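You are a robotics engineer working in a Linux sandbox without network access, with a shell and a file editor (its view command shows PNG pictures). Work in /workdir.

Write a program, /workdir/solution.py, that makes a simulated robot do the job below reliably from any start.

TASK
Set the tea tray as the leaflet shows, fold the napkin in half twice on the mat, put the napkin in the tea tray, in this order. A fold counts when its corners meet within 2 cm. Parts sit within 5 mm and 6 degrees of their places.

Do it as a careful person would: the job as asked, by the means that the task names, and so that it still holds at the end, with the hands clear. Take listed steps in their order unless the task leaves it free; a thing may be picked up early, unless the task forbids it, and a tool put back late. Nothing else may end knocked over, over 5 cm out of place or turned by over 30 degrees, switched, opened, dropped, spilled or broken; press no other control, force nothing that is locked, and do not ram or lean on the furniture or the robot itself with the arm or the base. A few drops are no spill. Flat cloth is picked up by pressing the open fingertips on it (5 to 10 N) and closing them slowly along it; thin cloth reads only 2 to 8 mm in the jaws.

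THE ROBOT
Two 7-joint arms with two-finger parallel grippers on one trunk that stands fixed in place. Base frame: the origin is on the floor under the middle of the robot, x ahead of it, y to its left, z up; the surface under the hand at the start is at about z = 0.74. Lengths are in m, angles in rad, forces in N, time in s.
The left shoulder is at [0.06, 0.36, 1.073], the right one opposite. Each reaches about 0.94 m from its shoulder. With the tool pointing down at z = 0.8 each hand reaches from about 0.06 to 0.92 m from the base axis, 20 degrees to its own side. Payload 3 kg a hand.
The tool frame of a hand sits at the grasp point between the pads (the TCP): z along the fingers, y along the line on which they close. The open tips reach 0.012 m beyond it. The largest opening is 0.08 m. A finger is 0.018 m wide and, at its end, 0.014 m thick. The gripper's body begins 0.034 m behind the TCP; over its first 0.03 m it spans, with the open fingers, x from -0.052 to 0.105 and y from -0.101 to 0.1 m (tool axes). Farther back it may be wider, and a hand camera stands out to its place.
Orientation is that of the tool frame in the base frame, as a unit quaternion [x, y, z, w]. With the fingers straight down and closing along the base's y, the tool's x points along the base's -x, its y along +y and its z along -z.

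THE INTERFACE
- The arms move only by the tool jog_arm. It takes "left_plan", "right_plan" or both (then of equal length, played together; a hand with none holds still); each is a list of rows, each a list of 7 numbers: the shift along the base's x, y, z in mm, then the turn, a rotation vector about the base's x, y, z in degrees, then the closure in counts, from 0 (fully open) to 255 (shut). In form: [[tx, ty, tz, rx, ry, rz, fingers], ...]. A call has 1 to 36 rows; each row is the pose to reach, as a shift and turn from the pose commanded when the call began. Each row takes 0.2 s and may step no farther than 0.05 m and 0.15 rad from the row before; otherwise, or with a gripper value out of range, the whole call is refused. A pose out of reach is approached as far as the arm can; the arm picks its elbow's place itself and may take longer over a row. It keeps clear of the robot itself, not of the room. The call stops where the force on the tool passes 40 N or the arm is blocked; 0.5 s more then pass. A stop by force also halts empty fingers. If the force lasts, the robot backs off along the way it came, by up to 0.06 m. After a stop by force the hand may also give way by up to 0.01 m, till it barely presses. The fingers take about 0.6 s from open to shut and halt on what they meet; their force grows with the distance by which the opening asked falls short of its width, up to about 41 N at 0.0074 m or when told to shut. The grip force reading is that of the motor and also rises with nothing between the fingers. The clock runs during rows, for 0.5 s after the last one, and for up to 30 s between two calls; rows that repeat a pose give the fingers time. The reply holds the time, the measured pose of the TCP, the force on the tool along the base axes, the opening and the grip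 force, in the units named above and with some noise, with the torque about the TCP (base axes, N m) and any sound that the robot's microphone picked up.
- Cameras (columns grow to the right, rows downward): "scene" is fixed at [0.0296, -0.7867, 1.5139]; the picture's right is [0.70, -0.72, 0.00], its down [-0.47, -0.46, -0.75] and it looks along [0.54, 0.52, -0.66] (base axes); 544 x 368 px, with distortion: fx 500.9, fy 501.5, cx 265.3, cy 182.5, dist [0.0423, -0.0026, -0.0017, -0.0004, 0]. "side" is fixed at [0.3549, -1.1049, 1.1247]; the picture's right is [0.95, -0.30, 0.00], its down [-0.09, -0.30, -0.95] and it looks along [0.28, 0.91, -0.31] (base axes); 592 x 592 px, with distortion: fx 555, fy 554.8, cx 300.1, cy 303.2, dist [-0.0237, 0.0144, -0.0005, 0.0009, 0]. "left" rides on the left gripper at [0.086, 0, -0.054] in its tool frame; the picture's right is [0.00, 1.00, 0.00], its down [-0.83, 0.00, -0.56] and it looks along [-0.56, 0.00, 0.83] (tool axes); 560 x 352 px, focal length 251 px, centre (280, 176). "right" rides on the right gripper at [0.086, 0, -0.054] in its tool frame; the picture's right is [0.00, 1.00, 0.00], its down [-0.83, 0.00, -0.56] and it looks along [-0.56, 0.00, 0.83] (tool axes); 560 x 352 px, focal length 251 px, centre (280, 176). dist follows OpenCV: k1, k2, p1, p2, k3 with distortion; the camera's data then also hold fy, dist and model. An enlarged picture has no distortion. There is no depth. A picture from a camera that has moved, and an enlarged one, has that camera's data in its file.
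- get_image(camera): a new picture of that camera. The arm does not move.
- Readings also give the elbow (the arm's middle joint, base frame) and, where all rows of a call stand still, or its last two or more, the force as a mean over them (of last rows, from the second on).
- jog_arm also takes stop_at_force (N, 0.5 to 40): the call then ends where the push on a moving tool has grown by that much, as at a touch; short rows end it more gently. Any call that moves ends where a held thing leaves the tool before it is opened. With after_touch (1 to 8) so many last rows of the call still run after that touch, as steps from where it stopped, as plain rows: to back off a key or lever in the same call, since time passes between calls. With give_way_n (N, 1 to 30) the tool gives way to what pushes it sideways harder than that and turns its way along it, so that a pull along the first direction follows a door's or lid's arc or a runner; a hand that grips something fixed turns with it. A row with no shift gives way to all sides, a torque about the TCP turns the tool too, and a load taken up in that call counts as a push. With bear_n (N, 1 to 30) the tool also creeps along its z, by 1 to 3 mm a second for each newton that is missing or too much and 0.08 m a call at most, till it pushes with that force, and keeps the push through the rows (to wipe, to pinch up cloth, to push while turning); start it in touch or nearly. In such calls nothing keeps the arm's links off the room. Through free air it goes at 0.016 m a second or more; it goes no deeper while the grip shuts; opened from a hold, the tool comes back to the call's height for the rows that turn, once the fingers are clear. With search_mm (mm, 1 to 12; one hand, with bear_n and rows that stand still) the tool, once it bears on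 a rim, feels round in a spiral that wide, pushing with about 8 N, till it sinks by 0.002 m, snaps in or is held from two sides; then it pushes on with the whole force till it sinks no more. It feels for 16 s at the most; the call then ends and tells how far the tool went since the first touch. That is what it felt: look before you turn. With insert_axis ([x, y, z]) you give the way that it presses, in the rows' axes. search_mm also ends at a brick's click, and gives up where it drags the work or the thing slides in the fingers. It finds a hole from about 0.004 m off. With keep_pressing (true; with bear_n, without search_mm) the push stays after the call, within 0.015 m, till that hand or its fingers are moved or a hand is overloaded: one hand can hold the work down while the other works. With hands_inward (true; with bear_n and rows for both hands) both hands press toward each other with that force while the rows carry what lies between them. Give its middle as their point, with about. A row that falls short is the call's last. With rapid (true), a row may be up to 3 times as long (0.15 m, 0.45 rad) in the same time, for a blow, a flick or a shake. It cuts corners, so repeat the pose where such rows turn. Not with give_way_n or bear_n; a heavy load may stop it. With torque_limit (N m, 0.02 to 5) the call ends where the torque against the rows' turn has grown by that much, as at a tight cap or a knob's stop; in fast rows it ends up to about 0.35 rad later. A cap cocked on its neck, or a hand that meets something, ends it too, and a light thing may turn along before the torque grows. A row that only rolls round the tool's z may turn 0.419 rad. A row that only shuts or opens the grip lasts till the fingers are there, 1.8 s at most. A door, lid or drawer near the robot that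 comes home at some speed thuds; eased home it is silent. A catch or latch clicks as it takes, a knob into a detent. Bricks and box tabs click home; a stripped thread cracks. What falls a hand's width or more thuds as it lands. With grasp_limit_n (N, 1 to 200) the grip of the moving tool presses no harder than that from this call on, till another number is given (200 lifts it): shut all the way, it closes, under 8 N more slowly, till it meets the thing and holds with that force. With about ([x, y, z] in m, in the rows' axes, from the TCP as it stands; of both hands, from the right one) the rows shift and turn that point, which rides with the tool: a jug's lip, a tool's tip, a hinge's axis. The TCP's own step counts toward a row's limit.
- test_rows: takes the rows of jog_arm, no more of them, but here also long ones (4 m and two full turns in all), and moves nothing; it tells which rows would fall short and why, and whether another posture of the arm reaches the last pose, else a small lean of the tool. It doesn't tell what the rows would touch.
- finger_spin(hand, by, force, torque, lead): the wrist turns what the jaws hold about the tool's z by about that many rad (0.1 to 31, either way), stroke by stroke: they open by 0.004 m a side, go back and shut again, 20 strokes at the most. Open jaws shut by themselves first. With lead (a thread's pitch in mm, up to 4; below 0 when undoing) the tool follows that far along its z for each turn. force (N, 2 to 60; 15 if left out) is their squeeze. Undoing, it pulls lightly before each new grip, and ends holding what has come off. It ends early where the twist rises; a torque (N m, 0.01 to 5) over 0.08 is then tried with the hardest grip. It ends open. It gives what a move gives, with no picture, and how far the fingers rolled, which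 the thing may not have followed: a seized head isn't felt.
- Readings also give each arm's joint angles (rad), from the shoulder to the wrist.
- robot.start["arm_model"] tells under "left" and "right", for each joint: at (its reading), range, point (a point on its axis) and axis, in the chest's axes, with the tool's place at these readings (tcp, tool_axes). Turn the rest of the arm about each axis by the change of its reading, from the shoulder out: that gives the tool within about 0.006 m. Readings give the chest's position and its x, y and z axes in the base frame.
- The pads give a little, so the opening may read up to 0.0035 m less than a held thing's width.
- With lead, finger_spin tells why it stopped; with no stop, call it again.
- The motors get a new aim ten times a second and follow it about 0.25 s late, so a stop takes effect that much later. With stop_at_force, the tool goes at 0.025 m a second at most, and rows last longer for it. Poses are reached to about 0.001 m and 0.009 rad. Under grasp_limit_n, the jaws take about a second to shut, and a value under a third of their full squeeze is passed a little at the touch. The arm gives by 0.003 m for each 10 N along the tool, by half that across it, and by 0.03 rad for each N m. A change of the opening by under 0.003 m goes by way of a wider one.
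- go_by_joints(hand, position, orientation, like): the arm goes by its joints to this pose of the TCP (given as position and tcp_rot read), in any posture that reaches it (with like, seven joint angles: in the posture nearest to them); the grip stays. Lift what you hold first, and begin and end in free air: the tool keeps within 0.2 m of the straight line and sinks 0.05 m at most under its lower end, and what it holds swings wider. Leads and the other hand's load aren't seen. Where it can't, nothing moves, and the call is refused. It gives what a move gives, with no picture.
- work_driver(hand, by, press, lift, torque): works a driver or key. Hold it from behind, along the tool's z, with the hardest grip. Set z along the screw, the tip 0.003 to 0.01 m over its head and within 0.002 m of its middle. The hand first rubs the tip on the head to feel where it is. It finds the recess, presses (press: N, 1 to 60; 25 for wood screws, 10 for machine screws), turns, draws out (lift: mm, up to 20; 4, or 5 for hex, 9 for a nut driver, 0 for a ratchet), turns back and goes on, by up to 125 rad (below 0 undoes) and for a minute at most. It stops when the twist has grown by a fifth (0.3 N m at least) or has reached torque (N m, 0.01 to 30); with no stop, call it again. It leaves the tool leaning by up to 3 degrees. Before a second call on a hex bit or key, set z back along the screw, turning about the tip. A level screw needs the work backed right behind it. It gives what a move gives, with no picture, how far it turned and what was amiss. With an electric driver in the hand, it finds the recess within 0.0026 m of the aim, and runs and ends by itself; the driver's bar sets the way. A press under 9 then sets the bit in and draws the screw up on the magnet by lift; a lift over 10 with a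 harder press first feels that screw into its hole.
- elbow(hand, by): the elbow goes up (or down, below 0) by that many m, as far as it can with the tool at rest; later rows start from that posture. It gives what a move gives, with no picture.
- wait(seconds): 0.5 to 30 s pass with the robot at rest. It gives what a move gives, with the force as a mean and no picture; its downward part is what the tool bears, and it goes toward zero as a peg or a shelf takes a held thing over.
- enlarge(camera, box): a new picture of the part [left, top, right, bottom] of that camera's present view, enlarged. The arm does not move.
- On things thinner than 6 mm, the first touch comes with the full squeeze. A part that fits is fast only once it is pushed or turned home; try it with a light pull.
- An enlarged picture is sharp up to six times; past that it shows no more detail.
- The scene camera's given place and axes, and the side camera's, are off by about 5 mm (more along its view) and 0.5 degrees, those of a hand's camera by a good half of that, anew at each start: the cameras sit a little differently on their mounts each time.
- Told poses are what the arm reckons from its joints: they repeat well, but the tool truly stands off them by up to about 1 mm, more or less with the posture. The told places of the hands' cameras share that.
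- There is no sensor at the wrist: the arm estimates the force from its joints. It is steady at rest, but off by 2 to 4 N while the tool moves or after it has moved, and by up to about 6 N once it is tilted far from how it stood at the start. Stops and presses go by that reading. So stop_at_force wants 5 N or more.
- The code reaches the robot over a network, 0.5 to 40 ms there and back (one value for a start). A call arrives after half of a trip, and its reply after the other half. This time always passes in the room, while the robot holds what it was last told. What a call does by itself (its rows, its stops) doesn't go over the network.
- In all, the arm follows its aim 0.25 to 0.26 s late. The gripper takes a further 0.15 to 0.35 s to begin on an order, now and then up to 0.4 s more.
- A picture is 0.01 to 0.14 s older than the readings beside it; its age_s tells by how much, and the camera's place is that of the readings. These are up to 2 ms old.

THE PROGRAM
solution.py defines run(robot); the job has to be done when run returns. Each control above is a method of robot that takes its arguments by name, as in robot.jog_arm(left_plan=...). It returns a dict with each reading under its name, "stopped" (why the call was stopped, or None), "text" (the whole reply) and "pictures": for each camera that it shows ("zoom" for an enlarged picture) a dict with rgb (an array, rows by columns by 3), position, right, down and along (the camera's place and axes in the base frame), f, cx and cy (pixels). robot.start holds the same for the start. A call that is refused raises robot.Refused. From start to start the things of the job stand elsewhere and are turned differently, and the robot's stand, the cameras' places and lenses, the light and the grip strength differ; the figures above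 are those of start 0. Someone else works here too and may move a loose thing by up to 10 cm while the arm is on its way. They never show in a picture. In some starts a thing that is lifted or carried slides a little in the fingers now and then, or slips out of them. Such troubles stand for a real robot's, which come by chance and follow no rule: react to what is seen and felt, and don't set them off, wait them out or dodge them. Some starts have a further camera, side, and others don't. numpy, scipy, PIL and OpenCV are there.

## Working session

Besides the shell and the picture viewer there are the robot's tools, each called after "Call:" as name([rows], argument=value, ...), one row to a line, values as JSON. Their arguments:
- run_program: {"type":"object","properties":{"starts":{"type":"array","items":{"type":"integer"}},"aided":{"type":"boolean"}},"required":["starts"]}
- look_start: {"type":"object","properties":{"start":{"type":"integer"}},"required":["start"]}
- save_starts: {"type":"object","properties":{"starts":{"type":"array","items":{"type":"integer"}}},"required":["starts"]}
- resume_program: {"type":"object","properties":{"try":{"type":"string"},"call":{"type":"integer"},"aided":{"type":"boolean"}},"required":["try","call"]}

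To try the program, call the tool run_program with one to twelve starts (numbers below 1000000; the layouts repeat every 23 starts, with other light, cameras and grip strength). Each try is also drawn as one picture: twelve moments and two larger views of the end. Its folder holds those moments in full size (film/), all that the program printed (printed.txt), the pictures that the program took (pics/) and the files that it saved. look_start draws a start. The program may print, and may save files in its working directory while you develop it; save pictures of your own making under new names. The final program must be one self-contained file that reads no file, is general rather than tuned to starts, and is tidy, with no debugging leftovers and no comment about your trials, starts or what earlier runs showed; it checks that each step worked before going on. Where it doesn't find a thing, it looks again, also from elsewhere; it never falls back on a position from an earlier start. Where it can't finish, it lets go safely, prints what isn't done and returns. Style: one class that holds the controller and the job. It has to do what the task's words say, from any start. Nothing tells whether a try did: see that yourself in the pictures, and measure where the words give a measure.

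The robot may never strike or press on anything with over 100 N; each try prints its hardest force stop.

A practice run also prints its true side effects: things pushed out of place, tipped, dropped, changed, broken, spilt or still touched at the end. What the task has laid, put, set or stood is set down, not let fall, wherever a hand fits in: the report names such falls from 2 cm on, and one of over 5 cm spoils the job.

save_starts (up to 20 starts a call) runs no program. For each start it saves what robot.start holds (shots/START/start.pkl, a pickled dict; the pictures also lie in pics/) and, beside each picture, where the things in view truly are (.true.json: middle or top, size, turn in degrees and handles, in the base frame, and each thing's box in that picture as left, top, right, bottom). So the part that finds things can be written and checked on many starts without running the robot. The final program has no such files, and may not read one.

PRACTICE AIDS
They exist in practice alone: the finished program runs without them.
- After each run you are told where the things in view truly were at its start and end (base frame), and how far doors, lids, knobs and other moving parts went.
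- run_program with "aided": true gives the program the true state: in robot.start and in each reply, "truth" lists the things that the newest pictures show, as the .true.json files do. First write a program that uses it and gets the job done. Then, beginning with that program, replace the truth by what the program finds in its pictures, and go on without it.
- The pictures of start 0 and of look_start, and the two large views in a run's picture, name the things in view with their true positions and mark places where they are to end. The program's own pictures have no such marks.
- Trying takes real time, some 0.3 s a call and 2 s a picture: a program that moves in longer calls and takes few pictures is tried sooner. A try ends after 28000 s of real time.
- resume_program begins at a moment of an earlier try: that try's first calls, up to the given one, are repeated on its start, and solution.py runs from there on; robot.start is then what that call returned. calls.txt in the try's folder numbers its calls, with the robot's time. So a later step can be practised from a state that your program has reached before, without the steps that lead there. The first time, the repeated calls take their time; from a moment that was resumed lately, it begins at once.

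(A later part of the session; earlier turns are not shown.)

View /workdir/dev/a.png

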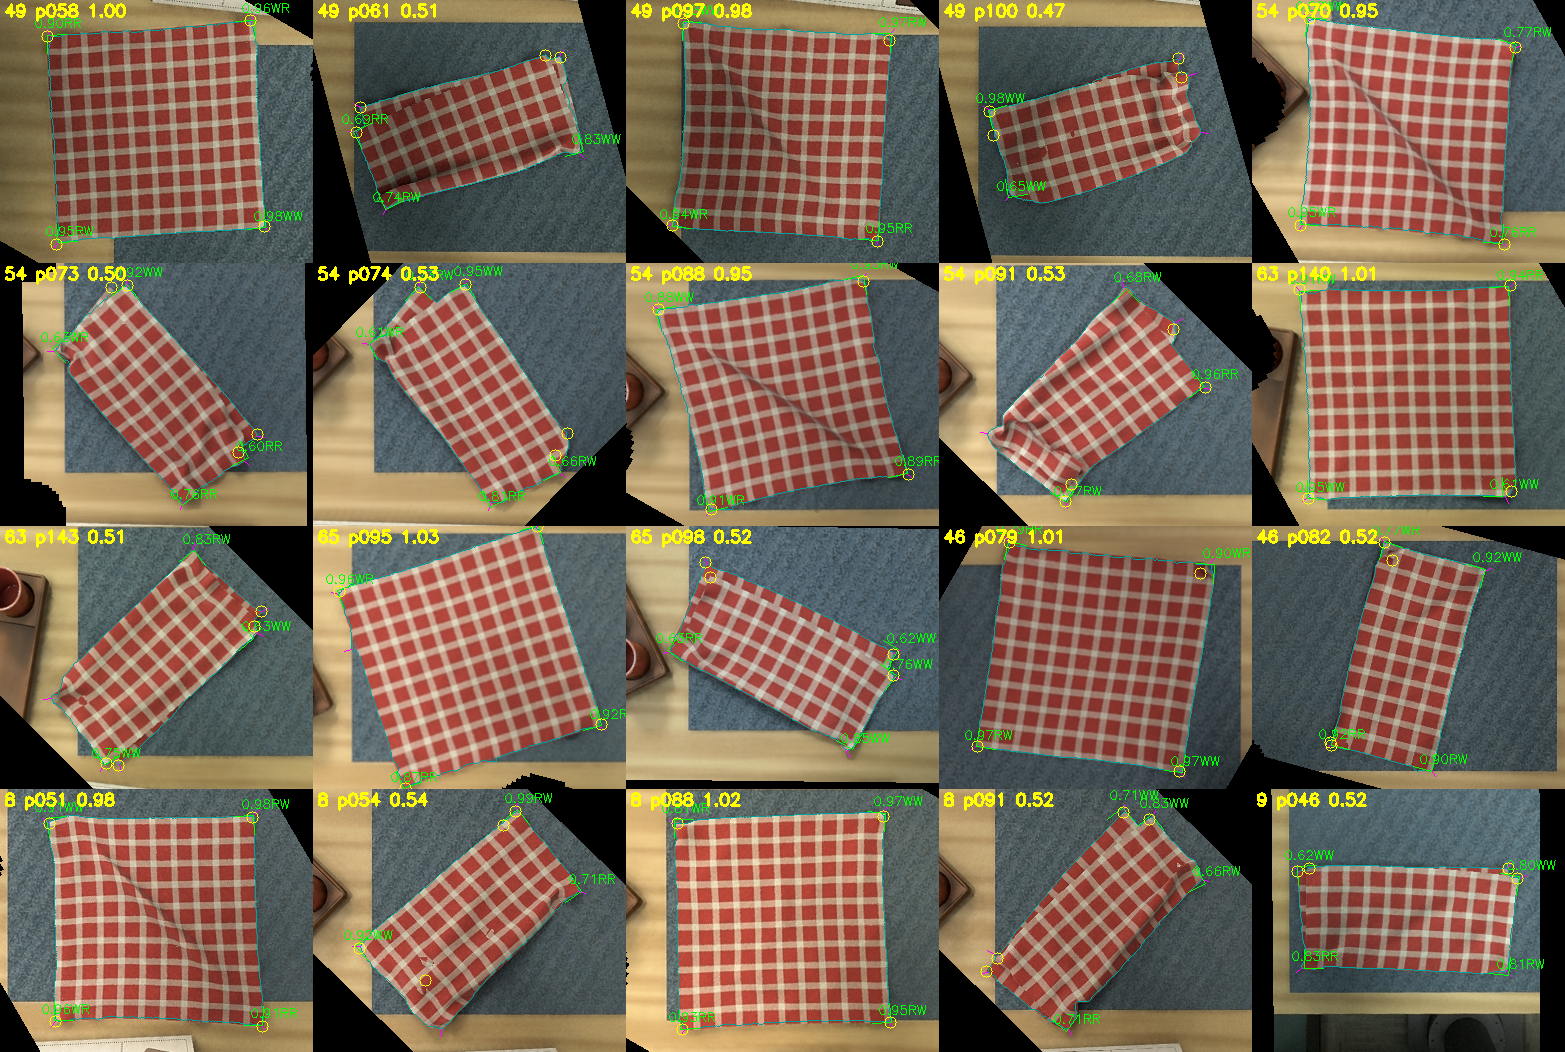

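```bash
cd /workdir; wc -l src/*.py; cat src/1_head.py src/2_motion.py
```

```text
   157 src/1_head.py
   246 src/2_motion.py
   127 src/3_see.py
   284 src/4_survey.py
   239 src/5_tins.py
   190 src/6_cloth_see.py
   211 src/7_cloth.py
   209 src/7_fold.py
   282 src/8_run.py
  1945 total
"""Sets the tea tray, folds the napkin in half twice on the mat and lays it in the tray.

A pose is [x, y, z, yaw, lean x, lean y, opening] in metres, degrees and millimetres. The yaw points
away from the hand's camera, the fingers close across it, and the lean is the way they point.
Colours are log ratios (red/green, blue/green, brightness) measured against the table's wood.
"""
import contextlib
import itertools

import cv2
import numpy as np
from scipy import ndimage, optimize, signal
from scipy.spatial.transform import Rotation

HANDS = ("left", "right")
SIDE = {"left": 1, "right": -1}
OTHER = {"left": "right", "right": "left"}
UP = np.array([0.0, 0.0, 1.0])
FELL_SHORT = "the arm fell short"

SHOULDER = {hand: np.array([0.06, 0.36 * SIDE[hand], 1.073]) for hand in HANDS}
UPPER_ARM, FOREARM, TOOL_LENGTH, WRIST_OFFSET = 0.3266, 0.3928, 0.207, 0.088
CAMERA_PLACE = np.array([0.086, 0.0, -0.054])
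CAMERA_AXES = np.array([[0, 1, 0], [-0.826, 0, -0.563], [-0.563, 0, 0.826]]).T
# Balls (x, y, z, radius) in tool axes that stand for one shut finger and for the rest of the hand.
FINGER_BALLS = np.array([[0, 0.007, 0.003, 0.010], [0, 0.014, -0.010, 0.012],
                         [0, 0.024, -0.022, 0.015], [0, 0.038, -0.038, 0.018]])
HAND_BALLS = np.array([[0, y, -0.066, 0.032] for y in (-0.07, -0.035, 0, 0.035, 0.07)]
                      + [[-0.03, 0, -0.056, 0.022], [0.082, 0, -0.059, 0.025], [0.05, 0, -0.075, 0.03],
                         [0, 0, -0.13, 0.06], [0, 0, -0.19, 0.055], [0, 0, -0.245, 0.05]])
FINGERS = 2 * len(FINGER_BALLS)

TABLE_Z, MAT_Z, TRAY_FLOOR_Z, POCKET_RIM_Z, TRAY_RIM_Z = 0.740, 0.743, 0.746, 0.760, 0.762
LEAFLET_TOP_Z, LEAFLET_DEPTH, LEAFLET_SLOPE = 1.005, 0.195, np.radians(29)
MAT_HALF, TRAY_HALF = np.array([0.185, 0.25]), np.array([0.15, 0.14])
COMPARTMENT, COMPARTMENT_HALF = np.array([-0.038, 0.0]), np.array([0.105, 0.133])
NAPKIN, PLAID, CLOTH_Z, CELL = 0.33, 0.033, 0.745, 0.0015
MAT_COLOUR, PAPER_COLOUR = np.array([-0.28, 0.38]), np.array([-0.12, 0.22])
# The parts in the leaflet's order: radius, height and the pocket's place in the tray.
PARTS = {"tea caddy": (0.0275, 0.073, (0.107, 0.0986)),
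         "sugar tin": (0.0255, 0.055, (0.107, 0.0335)),
         "milk powder tin": (0.0235, 0.051, (0.107, -0.0304)),
         "enamel cup": (0.0295, 0.062, (0.107, -0.0968))}
PART_COLOURS = dict(zip(PARTS, np.array([[-0.9, -0.1], [0.08, -1.4], [-0.12, 0.22], [1.1, 0.05]])))

# The ways to lift the napkin and lay it down, each in a frame whose x is the way that it is drawn.
# holds: y and yaw of the hands; way: their x and height; covers: the cloth's x range and half width;
# then: the next way, with its grips (x, y, yaw); depths: how far inside the edge the fingertips bear;
# sweep: the fingers close across the edge, toward the inner one; layers: how many each hand has to take.
PINCH_Z, TILTS = 0.758, (0, 11, 22, -12, -24, -32)
LAY = dict(opening=44, sweep=False, tilts=(TILTS, TILTS), flips=(0, 180), exact=True, press=False, leave=0.0, speed=0.08,
           force=7, layers=(1, 1), thick=0.0045, widen=-0.001, depths=None)
ROUGH = dict(LAY, opening=46, exact=False, speed=0.15, thick=0.02, widen=1.0)
LAYS = {
    "rope": dict(ROUGH, holds=((0, 180),), way=((-0.43, 1.19), (-0.34, 1.08), (-0.04, 0.79), (0, 0.77)),
                 covers=(-0.43, 0.03, 0.07), then=("triangle", (0, 0, 180), (-0.39, 0, 0))),
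    "triangle": dict(ROUGH, holds=((0.185, -90), (-0.185, 90)), way=((-0.27, 1.01), (-0.2, 0.94), (0, 0.77)),
                     covers=(-0.22, 0.01, 0.21), then=("sheet", (-0.19, 0, 0), (0, 0.185, -90))),
    "sheet": dict(ROUGH, holds=((0.125, -135), (-0.125, 135)), way=((-0.345, 1.08), (-0.29, 1.03), (-0.24, 0.99), (0, 0.77)),
                  press=True, covers=(-0.29, 0.03, 0.165), then=("first", (-0.13, 0.143, -90), (-0.13, -0.143, 90))),
    "square": dict(ROUGH, holds=((0.138, -90), (-0.138, 90)), way=((-0.35, 1.08), (-0.3, 1.03), (-0.25, 0.99), (0, 0.77)),
                   press=True, opening=40, widen=0.006, covers=(-0.3, 0.025, 0.165), speed=0.12,
                   then=("first", (-0.14, 0.143, -90), (-0.14, -0.143, 90))),
    "first": dict(LAY, holds=((0.142, -90), (-0.142, 90)), way=((-0.215, 0.95), (-0.19, 0.915), (-0.115, 0.86), (0, 0.765)),
                  widen=0.003, covers=(-0.16, 0.01, 0.165), then=("second", (0, 0, 180), (-0.153, 0, 0))),
    "second": dict(LAY, holds=((0.079, -90), (-0.079, 90)), way=((-0.22, 0.93), (-0.17, 0.89), (-0.045, 0.785), (0, 0.77)),
                   covers=(-0.16, 0.01, 0.085), then=("drag", (-0.024, 0.056, 135)), leave=0.012, speed=0.07, flips=(0,),
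                   tilts=((12, 4, -4, -12, 20), (16, 21, 11, 8)), depths=(0.008, 0.0045), layers=(1, 2), thick=0.006),
    "drag": dict(LAY, holds=((0, 90),), covers=(-0.15, 0, 0.06), opening=50, sweep=True, force=11, leave=0.036, speed=0.07, thick=0.008),
}
LEAST_WIDTH = {1: 0.0008, 2: 0.0024}
# The twice folded napkin is drawn by its closed corner: how far in it is held, the distance from there to the
# point about which it swings, and its outline about the grip.
DRAG_DEPTH, DRAG_PIVOT = 0.038, 0.125
DRAG_OUTLINE = np.array([[x, side * y, 0] for side in (-1, 1)
                         for x, y in ((0.033, 0), (-0.02, 0.058), (-0.079, 0.112), (-0.137, 0.058), (-0.195, 0))])


def vec(*values):
    return np.array(values, float)


def length(v):
    return np.linalg.norm(v, axis=-1)


def normed(v):
    return v / np.maximum(length(v), 1e-9)[..., None]


def unit(degrees):
    return np.stack([np.cos(np.radians(degrees)), np.sin(np.radians(degrees))], -1)


def heading(v):
    return np.degrees(np.arctan2(v[..., 1], v[..., 0]))


def wrap(value, centre=0.0, period=360.0):
    return (value - centre + period / 2) % period - period / 2 + centre


def axes(degrees):
    """Rows: the direction at that angle and the one a quarter turn to its left."""
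    return np.array([unit(degrees), unit(degrees + 90)])


def at_height(xy, z):
    xy = np.asarray(xy, float)
    return np.concatenate([xy[..., :2], np.broadcast_to(z, xy.shape[:-1])[..., None]], -1)


def pose(xy, z, yaw=0.0, lean=(0.0, 0.0), opening=80.0):
    """One pose, or an array of them where the arguments are arrays."""
    xy, lean = np.asarray(xy, float), np.asarray(lean, float)
    return np.stack(np.broadcast_arrays(xy[..., 0], xy[..., 1], z, yaw, lean[..., 0], lean[..., 1], opening), -1)


def shifted(poses, xy=(0.0, 0.0), z=0.0, opening=None):
    if opening is None:
        return poses + pose(xy, z, opening=0.0)
    return poses * (np.arange(7) < 6) + pose(xy, z, opening=opening)


def placed(frames, local):
    """Places (x, y, yaw) that are given in the frames (x, y, yaw), in the base frame."""
    frames, local = np.asarray(frames, float), np.asarray(local, float)
    xy = frames[..., :2] + local[..., :1] * unit(frames[..., 2]) + local[..., 1:2] * unit(frames[..., 2] + 90)
    return at_height(xy, frames[..., 2] + local[..., 2])


def pick_along(values, index):
    """From the last axis but one of the values, the entries that the index names."""
    return np.take_along_axis(values, index[..., None, None], -2)[..., 0, :]


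def grid(*ranges):
    """Every combination of the given values, as one flat array for each of them."""
    return [g.ravel() for g in np.meshgrid(*ranges, indexing="ij")]


class TeaTrayJob:
    """The controller of both arms and their cameras, and the job that they do."""

    def __init__(self, robot):
        self.robot = robot
        self.now = dict(robot.start)
        self.aim = {hand: pose((0, 0), 0) for hand in HANDS}
        self.load = {hand: None for hand in HANDS}
        self.mount = {hand: np.zeros(6) for hand in HANDS}
        self.wood = {}
        self.table = self.mat = self.mat_half = self.leaflet = self.tray = self.wall = self.tray_hand = None
        self.parts, self.best_sites, self.misses = {}, {}, []
        self.napkin = np.zeros((0, 2))
        for hand in HANDS:
            self.aim[hand] = self.measured(hand)

    # ---------------------------------------------------------------- moving

    def call(self, control, **arguments):
        reply = getattr(self.robot, control)(**arguments)
        self.now.update(reply)
        return reply

    @staticmethod
    def tilt(poses):
        return Rotation.from_rotvec(np.stack([poses[..., 5], -poses[..., 4], 0 * poses[..., 4]], -1), degrees=True)

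    def turn(self, poses):
        spin = Rotation.from_rotvec(poses[..., 3, None] * UP, degrees=True)
        return self.tilt(poses) * spin * Rotation.from_quat([0, 1, 0, 0])

    def measured(self, hand):
        x, _, z = Rotation.from_quat(self.now[hand + "_tcp_rot"]).as_matrix().T
        place = self.now[hand + "_position"]
        result = pose(place, place[2], 0, normed(z[:2]) * np.degrees(np.arccos(min(1, -z[2]))), self.aim[hand][6])
        result[3] = wrap(heading(-self.tilt(result).inv().apply(x)), self.aim[hand][3])
        return result

    def width(self, hand):
        return self.now[hand + "_gripper_width"]

    @staticmethod
    def rows(start, ways, speed, spin=36.0):
        """Cuts the ways of the hands into rows of 0.2 s; all hands pass their n-th pose together."""
        keys = {hand: np.array([start[hand], *way]) for hand, way in ways.items()}
        steps = np.diff(list(keys.values()), axis=1)
        lasts = np.maximum(length(steps[..., :3]) / speed, length(steps[..., 3:6]) / spin).max(0)
        times = np.r_[0, np.cumsum(np.maximum(lasts, 0.1))]
        count = int(np.ceil(times[-1] / 0.2))
        moments = np.arange(1, count + 1) / count * times[-1]
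        return {hand: np.array([np.interp(moments, times, column) for column in key.T]).T for hand, key in keys.items()}

    def play(self, rows, **options):
        """Plays rows of poses; returns why they were stopped, or None."""
        count = len(next(iter(rows.values())))
        for first in range(0, count, 36):
            plans = {}
            for hand, poses in rows.items():
                poses = poses[first:first + 36]
                step = poses[0] - self.measured(hand)
                if length(step[:3]) > 0.049 or length(step[3:6]) > 8.4:
                    self.aim.update({hand: self.measured(hand) for hand in rows})
                    return FELL_SHORT
                turns = self.turn(poses) * Rotation.from_quat(self.now[hand + "_tcp_rot"]).inv()
                plans[hand + "_plan"] = np.c_[1000 * (poses[:, :3] - self.now[hand + "_position"]),
                                              turns.as_rotvec(degrees=True),
                                              np.round(255 * (1 - np.clip(poses[:, 6], 0, 80) / 80))].tolist()
                self.aim[hand] = poses[-1].copy()
            stopped = self.call("jog_arm", **plans, **options)["stopped"]
            for hand in rows:
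                actual = self.measured(hand)
                miss = actual - self.aim[hand]
                if stopped or "bear_n" in options or length(miss[:3]) > 0.004 or length(miss[3:6]) > 1.2:
                    self.aim[hand] = actual
                if "bear_n" not in options and (length(miss[:3]) > 0.015 or length(miss[3:6]) > 6):
                    stopped = stopped or FELL_SHORT
            if stopped:
                return stopped
        return None

    def move(self, ways, speed=0.21, **options):
        return self.play(self.rows(self.aim, ways, speed), **options)

    def set_fingers(self, openings, **options):
        self.play({hand: np.array([shifted(self.measured(hand), opening=opening)] * 2)
                   for hand, opening in openings.items()}, **options)

    def touch(self, hand, lowest, force=6.0):
        """Lowers the hand till it meets something; tells whether it did."""
        goal = shifted(self.aim[hand], z=lowest - self.aim[hand][2])
        return bool(self.move({hand: [goal]}, 0.018, stop_at_force=force))

    def rise(self, hands, by=0.08):
        self.move({hand: [self.within_reach(hand, shifted(self.aim[hand], z=by))] for hand in hands}, 0.12)

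    # ---------------------------------------------------------------- keeping clear

    def arm(self, hand, poses):
        """The arm at each of the poses: centres and radii of its balls, and how far its joints are from their ends."""
        shape, poses = poses.shape[:-1], poses.reshape(-1, 7)
        tool = self.turn(poses).as_matrix()
        local = np.tile(np.r_[FINGER_BALLS, FINGER_BALLS, HAND_BALLS], (len(poses), 1, 1))
        local[:, :FINGERS, 1] += np.maximum(poses[:, 6:] / 2000, PARTS[self.load[hand]][0] if self.load[hand] else 0)
        local[:, :FINGERS // 2, 1] *= -1
        centres = poses[:, None, :3] + local[..., :3] @ tool.transpose(0, 2, 1)

        along = tool[:, :, 2]
        flange = poses[:, :3] - TOOL_LENGTH * along
        forearm = normed((flange - SHOULDER[hand]) * [1, 1, 0])
        for _ in range(3):
            outward = normed(forearm - along * (forearm * along).sum(1, keepdims=True))
            wrist = flange - WRIST_OFFSET * outward
            span = wrist - SHOULDER[hand]
            reach, level = length(span), normed(span * [1, 1, 0])
            opened = np.clip((UPPER_ARM ** 2 + reach ** 2 - FOREARM ** 2) / (2 * UPPER_ARM * reach), -1, 1)
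            raised = (np.arcsin(span[:, 2] / reach) + np.arccos(opened))[:, None]
            elbow = SHOULDER[hand] + UPPER_ARM * (level * np.cos(raised) + UP * np.sin(raised))
            slope = np.arctan2((wrist - elbow)[:, 2], ((wrist - elbow) * level).sum(1)) - np.radians(12.1)
            forearm = level * np.cos(slope)[:, None] + UP * np.sin(slope)[:, None]
        across, swing = np.cross(UP, level), np.maximum(0.088, 0.056 - 0.55 * UPPER_ARM * np.cos(raised))
        links = [elbow + share * (wrist - elbow) + side * half * across for side in (-1, 1)
                 for share, half in ((0, swing), (0.33, 0.06), (0.66, 0.035), (1, 0.035))]
        links += [(elbow + SHOULDER[hand]) / 2] + [elbow - 0.02 * UP + side * 0.05 * across for side in (-1, 1)]

        twist = SIDE[hand] * (poses[:, 3] - heading(self.tilt(poses).inv().apply(outward)))
        bend = np.degrees(np.arccos(np.clip((forearm * along).sum(1), -1, 1)))
        inward = np.degrees(slope - np.arctan2(along[:, 2], (along * level).sum(1)))
        angles = np.minimum.reduce([twist + 203, 113 - twist, bend - 9, inward + 3])
        joints = np.minimum.reduce([0.712 - reach, reach - 0.215, 0.002 * angles])
        radii = np.r_[local[0, :, 3], np.full(len(links), 0.062)]
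        return np.concatenate([centres, np.stack(links, 1)], 1).reshape(*shape, -1, 3), radii, joints.reshape(shape)

    @staticmethod
    def outside(*distances):
        """Distance from a body, given the distances beyond its faces, which meet at right angles."""
        distances = np.array(np.broadcast_arrays(*distances))
        return np.sqrt((np.maximum(distances, 0) ** 2).sum(0)) + np.minimum(distances.max(0), 0)

    def room(self, points, skip=()):
        """Distance of the points from the wall, the leaflet, the tray and the parts."""
        gaps = [np.full(points.shape[:-1], 1.0)]
        if self.wall is not None:
            gaps.append(abs(self.wall) - np.sign(self.wall) * points[..., 1])
        if self.leaflet is not None:
            front, side = np.moveaxis((points[..., :2] - self.leaflet[:2]) @ axes(self.leaflet[2]).T, -1, 0)
            face = front * np.cos(LEAFLET_SLOPE) + (points[..., 2] - TABLE_Z) * np.sin(LEAFLET_SLOPE)
            section = np.maximum.reduce([face, -front - LEAFLET_DEPTH, points[..., 2] - LEAFLET_TOP_Z])
            gaps.append(self.outside(section, abs(side) - self.leaflet[3]) - 0.004)
        if self.tray is not None and "tray" not in skip:
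            local = (points[..., :2] - self.tray[:2]) @ axes(self.tray[2]).T
            beyond, hollow = abs(local) - TRAY_HALF, (COMPARTMENT_HALF - abs(local - COMPARTMENT)).min(-1)
            gaps.append(np.maximum(self.outside(beyond[..., 0], beyond[..., 1], points[..., 2] - TRAY_RIM_Z), hollow))
        for name, foot in self.parts.items():
            if name not in skip and name not in self.load.values():
                radius, height, _ = PARTS[name]
                gaps.append(self.outside(length(points[..., :2] - foot[:2]) - radius, points[..., 2] - foot[2] - height))
        return np.min(gaps, 0)

    @staticmethod
    def between(*arms):
        """The least distance between two arms."""
        (a, b), radii = (arm[0].astype(np.float32) for arm in arms), arms[0][1]
        radii = (radii + np.interp(radii, (0.032, 0.05, 0.06, 0.062), (0, 0.015, 0.015, 0.025))).astype(np.float32)
        squares = (a * a).sum(-1)[..., None] + (b * b).sum(-1)[..., None, :] - 2 * a @ np.swapaxes(b, -1, -2)
        return (np.sqrt(np.maximum(squares, 0)) - (radii[:, None] + radii)).min((-1, -2))

    def slack(self, poses, skip=(), apart=0.0):
        """For poses of one hand or of both, the least room that is left, in metres; below zero they can't be taken."""
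        arms = [self.arm(hand, own) for hand, own in poses.items()]
        gaps = [self.between(*arms) - apart] if len(arms) == 2 else []
        for centres, radii, joints in arms:
            floor = (centres[..., FINGERS:, 2] - radii[FINGERS:]).min(-1) - MAT_Z
            gaps += [joints, floor + 0.008, (self.room(centres, skip) - radii).min(-1)]
        return np.min(np.broadcast_arrays(*gaps), 0)

    def within_reach(self, hand, wanted):
        """The pose, moved toward the shoulder or away from it as far as the arm needs."""
        inward = normed(SHOULDER[hand][:2] - wanted[:2])
        steps = np.linspace(-0.12, 0.12, 25)
        options = shifted(wanted, steps[:, None] * inward)
        return options[np.argmax(np.minimum(self.arm(hand, options)[2], 0.008) - 0.1 * abs(steps))]

    def rest(self, hand):
        """Where an idle hand waits; near the wall it is farther ahead, since the drawn-back elbow swings out."""
        ahead = np.interp(self.wall * SIDE[hand], (0.55, 0.64), (0.55, 0.47)) if self.wall * SIDE[hand] > 0 else 0.47
        return pose((ahead, 0.33 * SIDE[hand]), 1.12, -45 * SIDE[hand], opening=self.aim[hand][6])

    def aside(self, hand, poses):
        """A waiting place that keeps the hand out of the way while the other takes these poses."""
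        x, y, z = grid((0, -0.1, 0.1), vec(0, 0.1, 0.2) * SIDE[hand], (0, 0.08))
        options = shifted(self.rest(hand), np.c_[x, y], z)
        room = self.between(self.arm(hand, options[:, None]), self.arm(OTHER[hand], poses)).min(1)
        worth = np.minimum(room, 0.06) + 2 * np.minimum(self.slack({hand: options}), 0.03) - 0.04 * length(np.c_[x, y, z])
        return options[np.argmax(worth)]

    def separate(self):
        """Moves arms that stand in each other's way apart, a step at a time."""
        x, y, z = grid(*[(0, -0.03, 0.03)] * 3)
        for hand in HANDS * 4:
            options = shifted(self.aim[hand], np.c_[x, y], np.maximum(z, min(0.9 - self.aim[hand][2], 0)))
            room = self.between(self.arm(hand, options), self.arm(OTHER[hand], self.aim[OTHER[hand]]))
            if room[0] > 0.03:
                return
            self.move({hand: [options[np.argmax(room + 2 * np.minimum(self.slack({hand: options}), 0.005))]]}, 0.08)

    def route(self, goals, low):
        """The quickest clear way to the goals that goes sideways no lower than `low`, as stages of ways; or None."""
        def arch(hand, height, by_rest):
            start, goal = self.aim[hand], goals[hand]
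            if length(goal[:2] - start[:2]) < 0.015 and abs(goal[3] - start[3]) < 10 and height == low:
                return [start, (start + goal) / 2, goal, goal]
            ends = [self.within_reach(hand, shifted(end, z=height - end[2])) if end[2] < height else end
                    for end in (start, goal)]
            middle = self.rest(hand) if by_rest else self.within_reach(hand, (ends[0] + ends[1]) / 2)
            return [ends[0], middle, ends[1], goal]

        orders = [[list(goals)]] + ([[[hand], [OTHER[hand]]] for hand in HANDS] if len(goals) == 2 else [])
        ends = {hand: np.array([self.aim[hand], goals.get(hand, self.aim[hand])]) for hand in HANDS}
        wanted = min(0.02, self.slack(ends).min() - 0.002)
        options = []
        for by_rest, height, order in itertools.product((False, True), (low, 0.92, 1.0, 1.07, 1.15), orders):
            place, least, count = dict(self.aim), 1.0, 0
            stages = [{hand: arch(hand, max(height, low), by_rest) for hand in group} for group in order]
            for ways in stages:
                rows = self.rows(place, ways, 0.1, 25)
                least = min(least, self.slack({**place, **rows}).min())
                count += len(next(iter(rows.values())))
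                place.update({hand: way[-1] for hand, way in ways.items()})
            options.append((count + 6000 * max(0, wanted - least), least, stages))
            if least >= wanted:
                break
        _, least, stages = min(options, key=lambda option: option[0])
        return stages if least > min(wanted, 0) - 0.006 else None

    def travel(self, goals, speed=0.21, low=0.85):
        """Takes the hands to their goals; an idle hand that is in the way steps aside. Tells whether they got there."""
        for _ in range(3):
            stages = self.route(goals, low)
            stopped = next(filter(None, (self.move(ways, speed) for ways in stages)), None) if stages else FELL_SHORT
            if not stopped:
                for hand in goals:
                    self.untwist(hand)
                return True
            self.separate()
            if "force" in stopped or "blocked" in stopped:
                break
            for hand in set(HANDS) - set(goals):
                goals = {**goals, hand: self.aside(hand, np.array([self.aim[OTHER[hand]], goals[OTHER[hand]]]))}
        return False

    def untwist(self, hand):
        """Brings the elbow back up where the first and third joints have wound apart; a raised and empty arm goes by its joints."""
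        joints, place = vec(*self.now[hand + "_joint angles"]), self.aim[hand]
        if abs(joints[2]) > 0.4 and place[2] > 1.0 and (place[6] > 0 or self.width(hand) < 0.0006):
            like = joints * [0, 1, 0, 1, 0, 1, 1]
            like[0] = -SIDE[hand] * np.radians(heading(place[:3] - TOOL_LENGTH * self.turn(place).apply(UP) - SHOULDER[hand]))
            with contextlib.suppress(self.robot.Refused):
                self.call("go_by_joints", hand=hand, position=self.now[hand + "_position"],
                          orientation=self.now[hand + "_tcp_rot"], like=like.tolist())
        if abs(self.now[hand + "_joint angles"][2]) > 0.8:
            with contextlib.suppress(self.robot.Refused):
                self.call("elbow", hand=hand, by=0.1)
```

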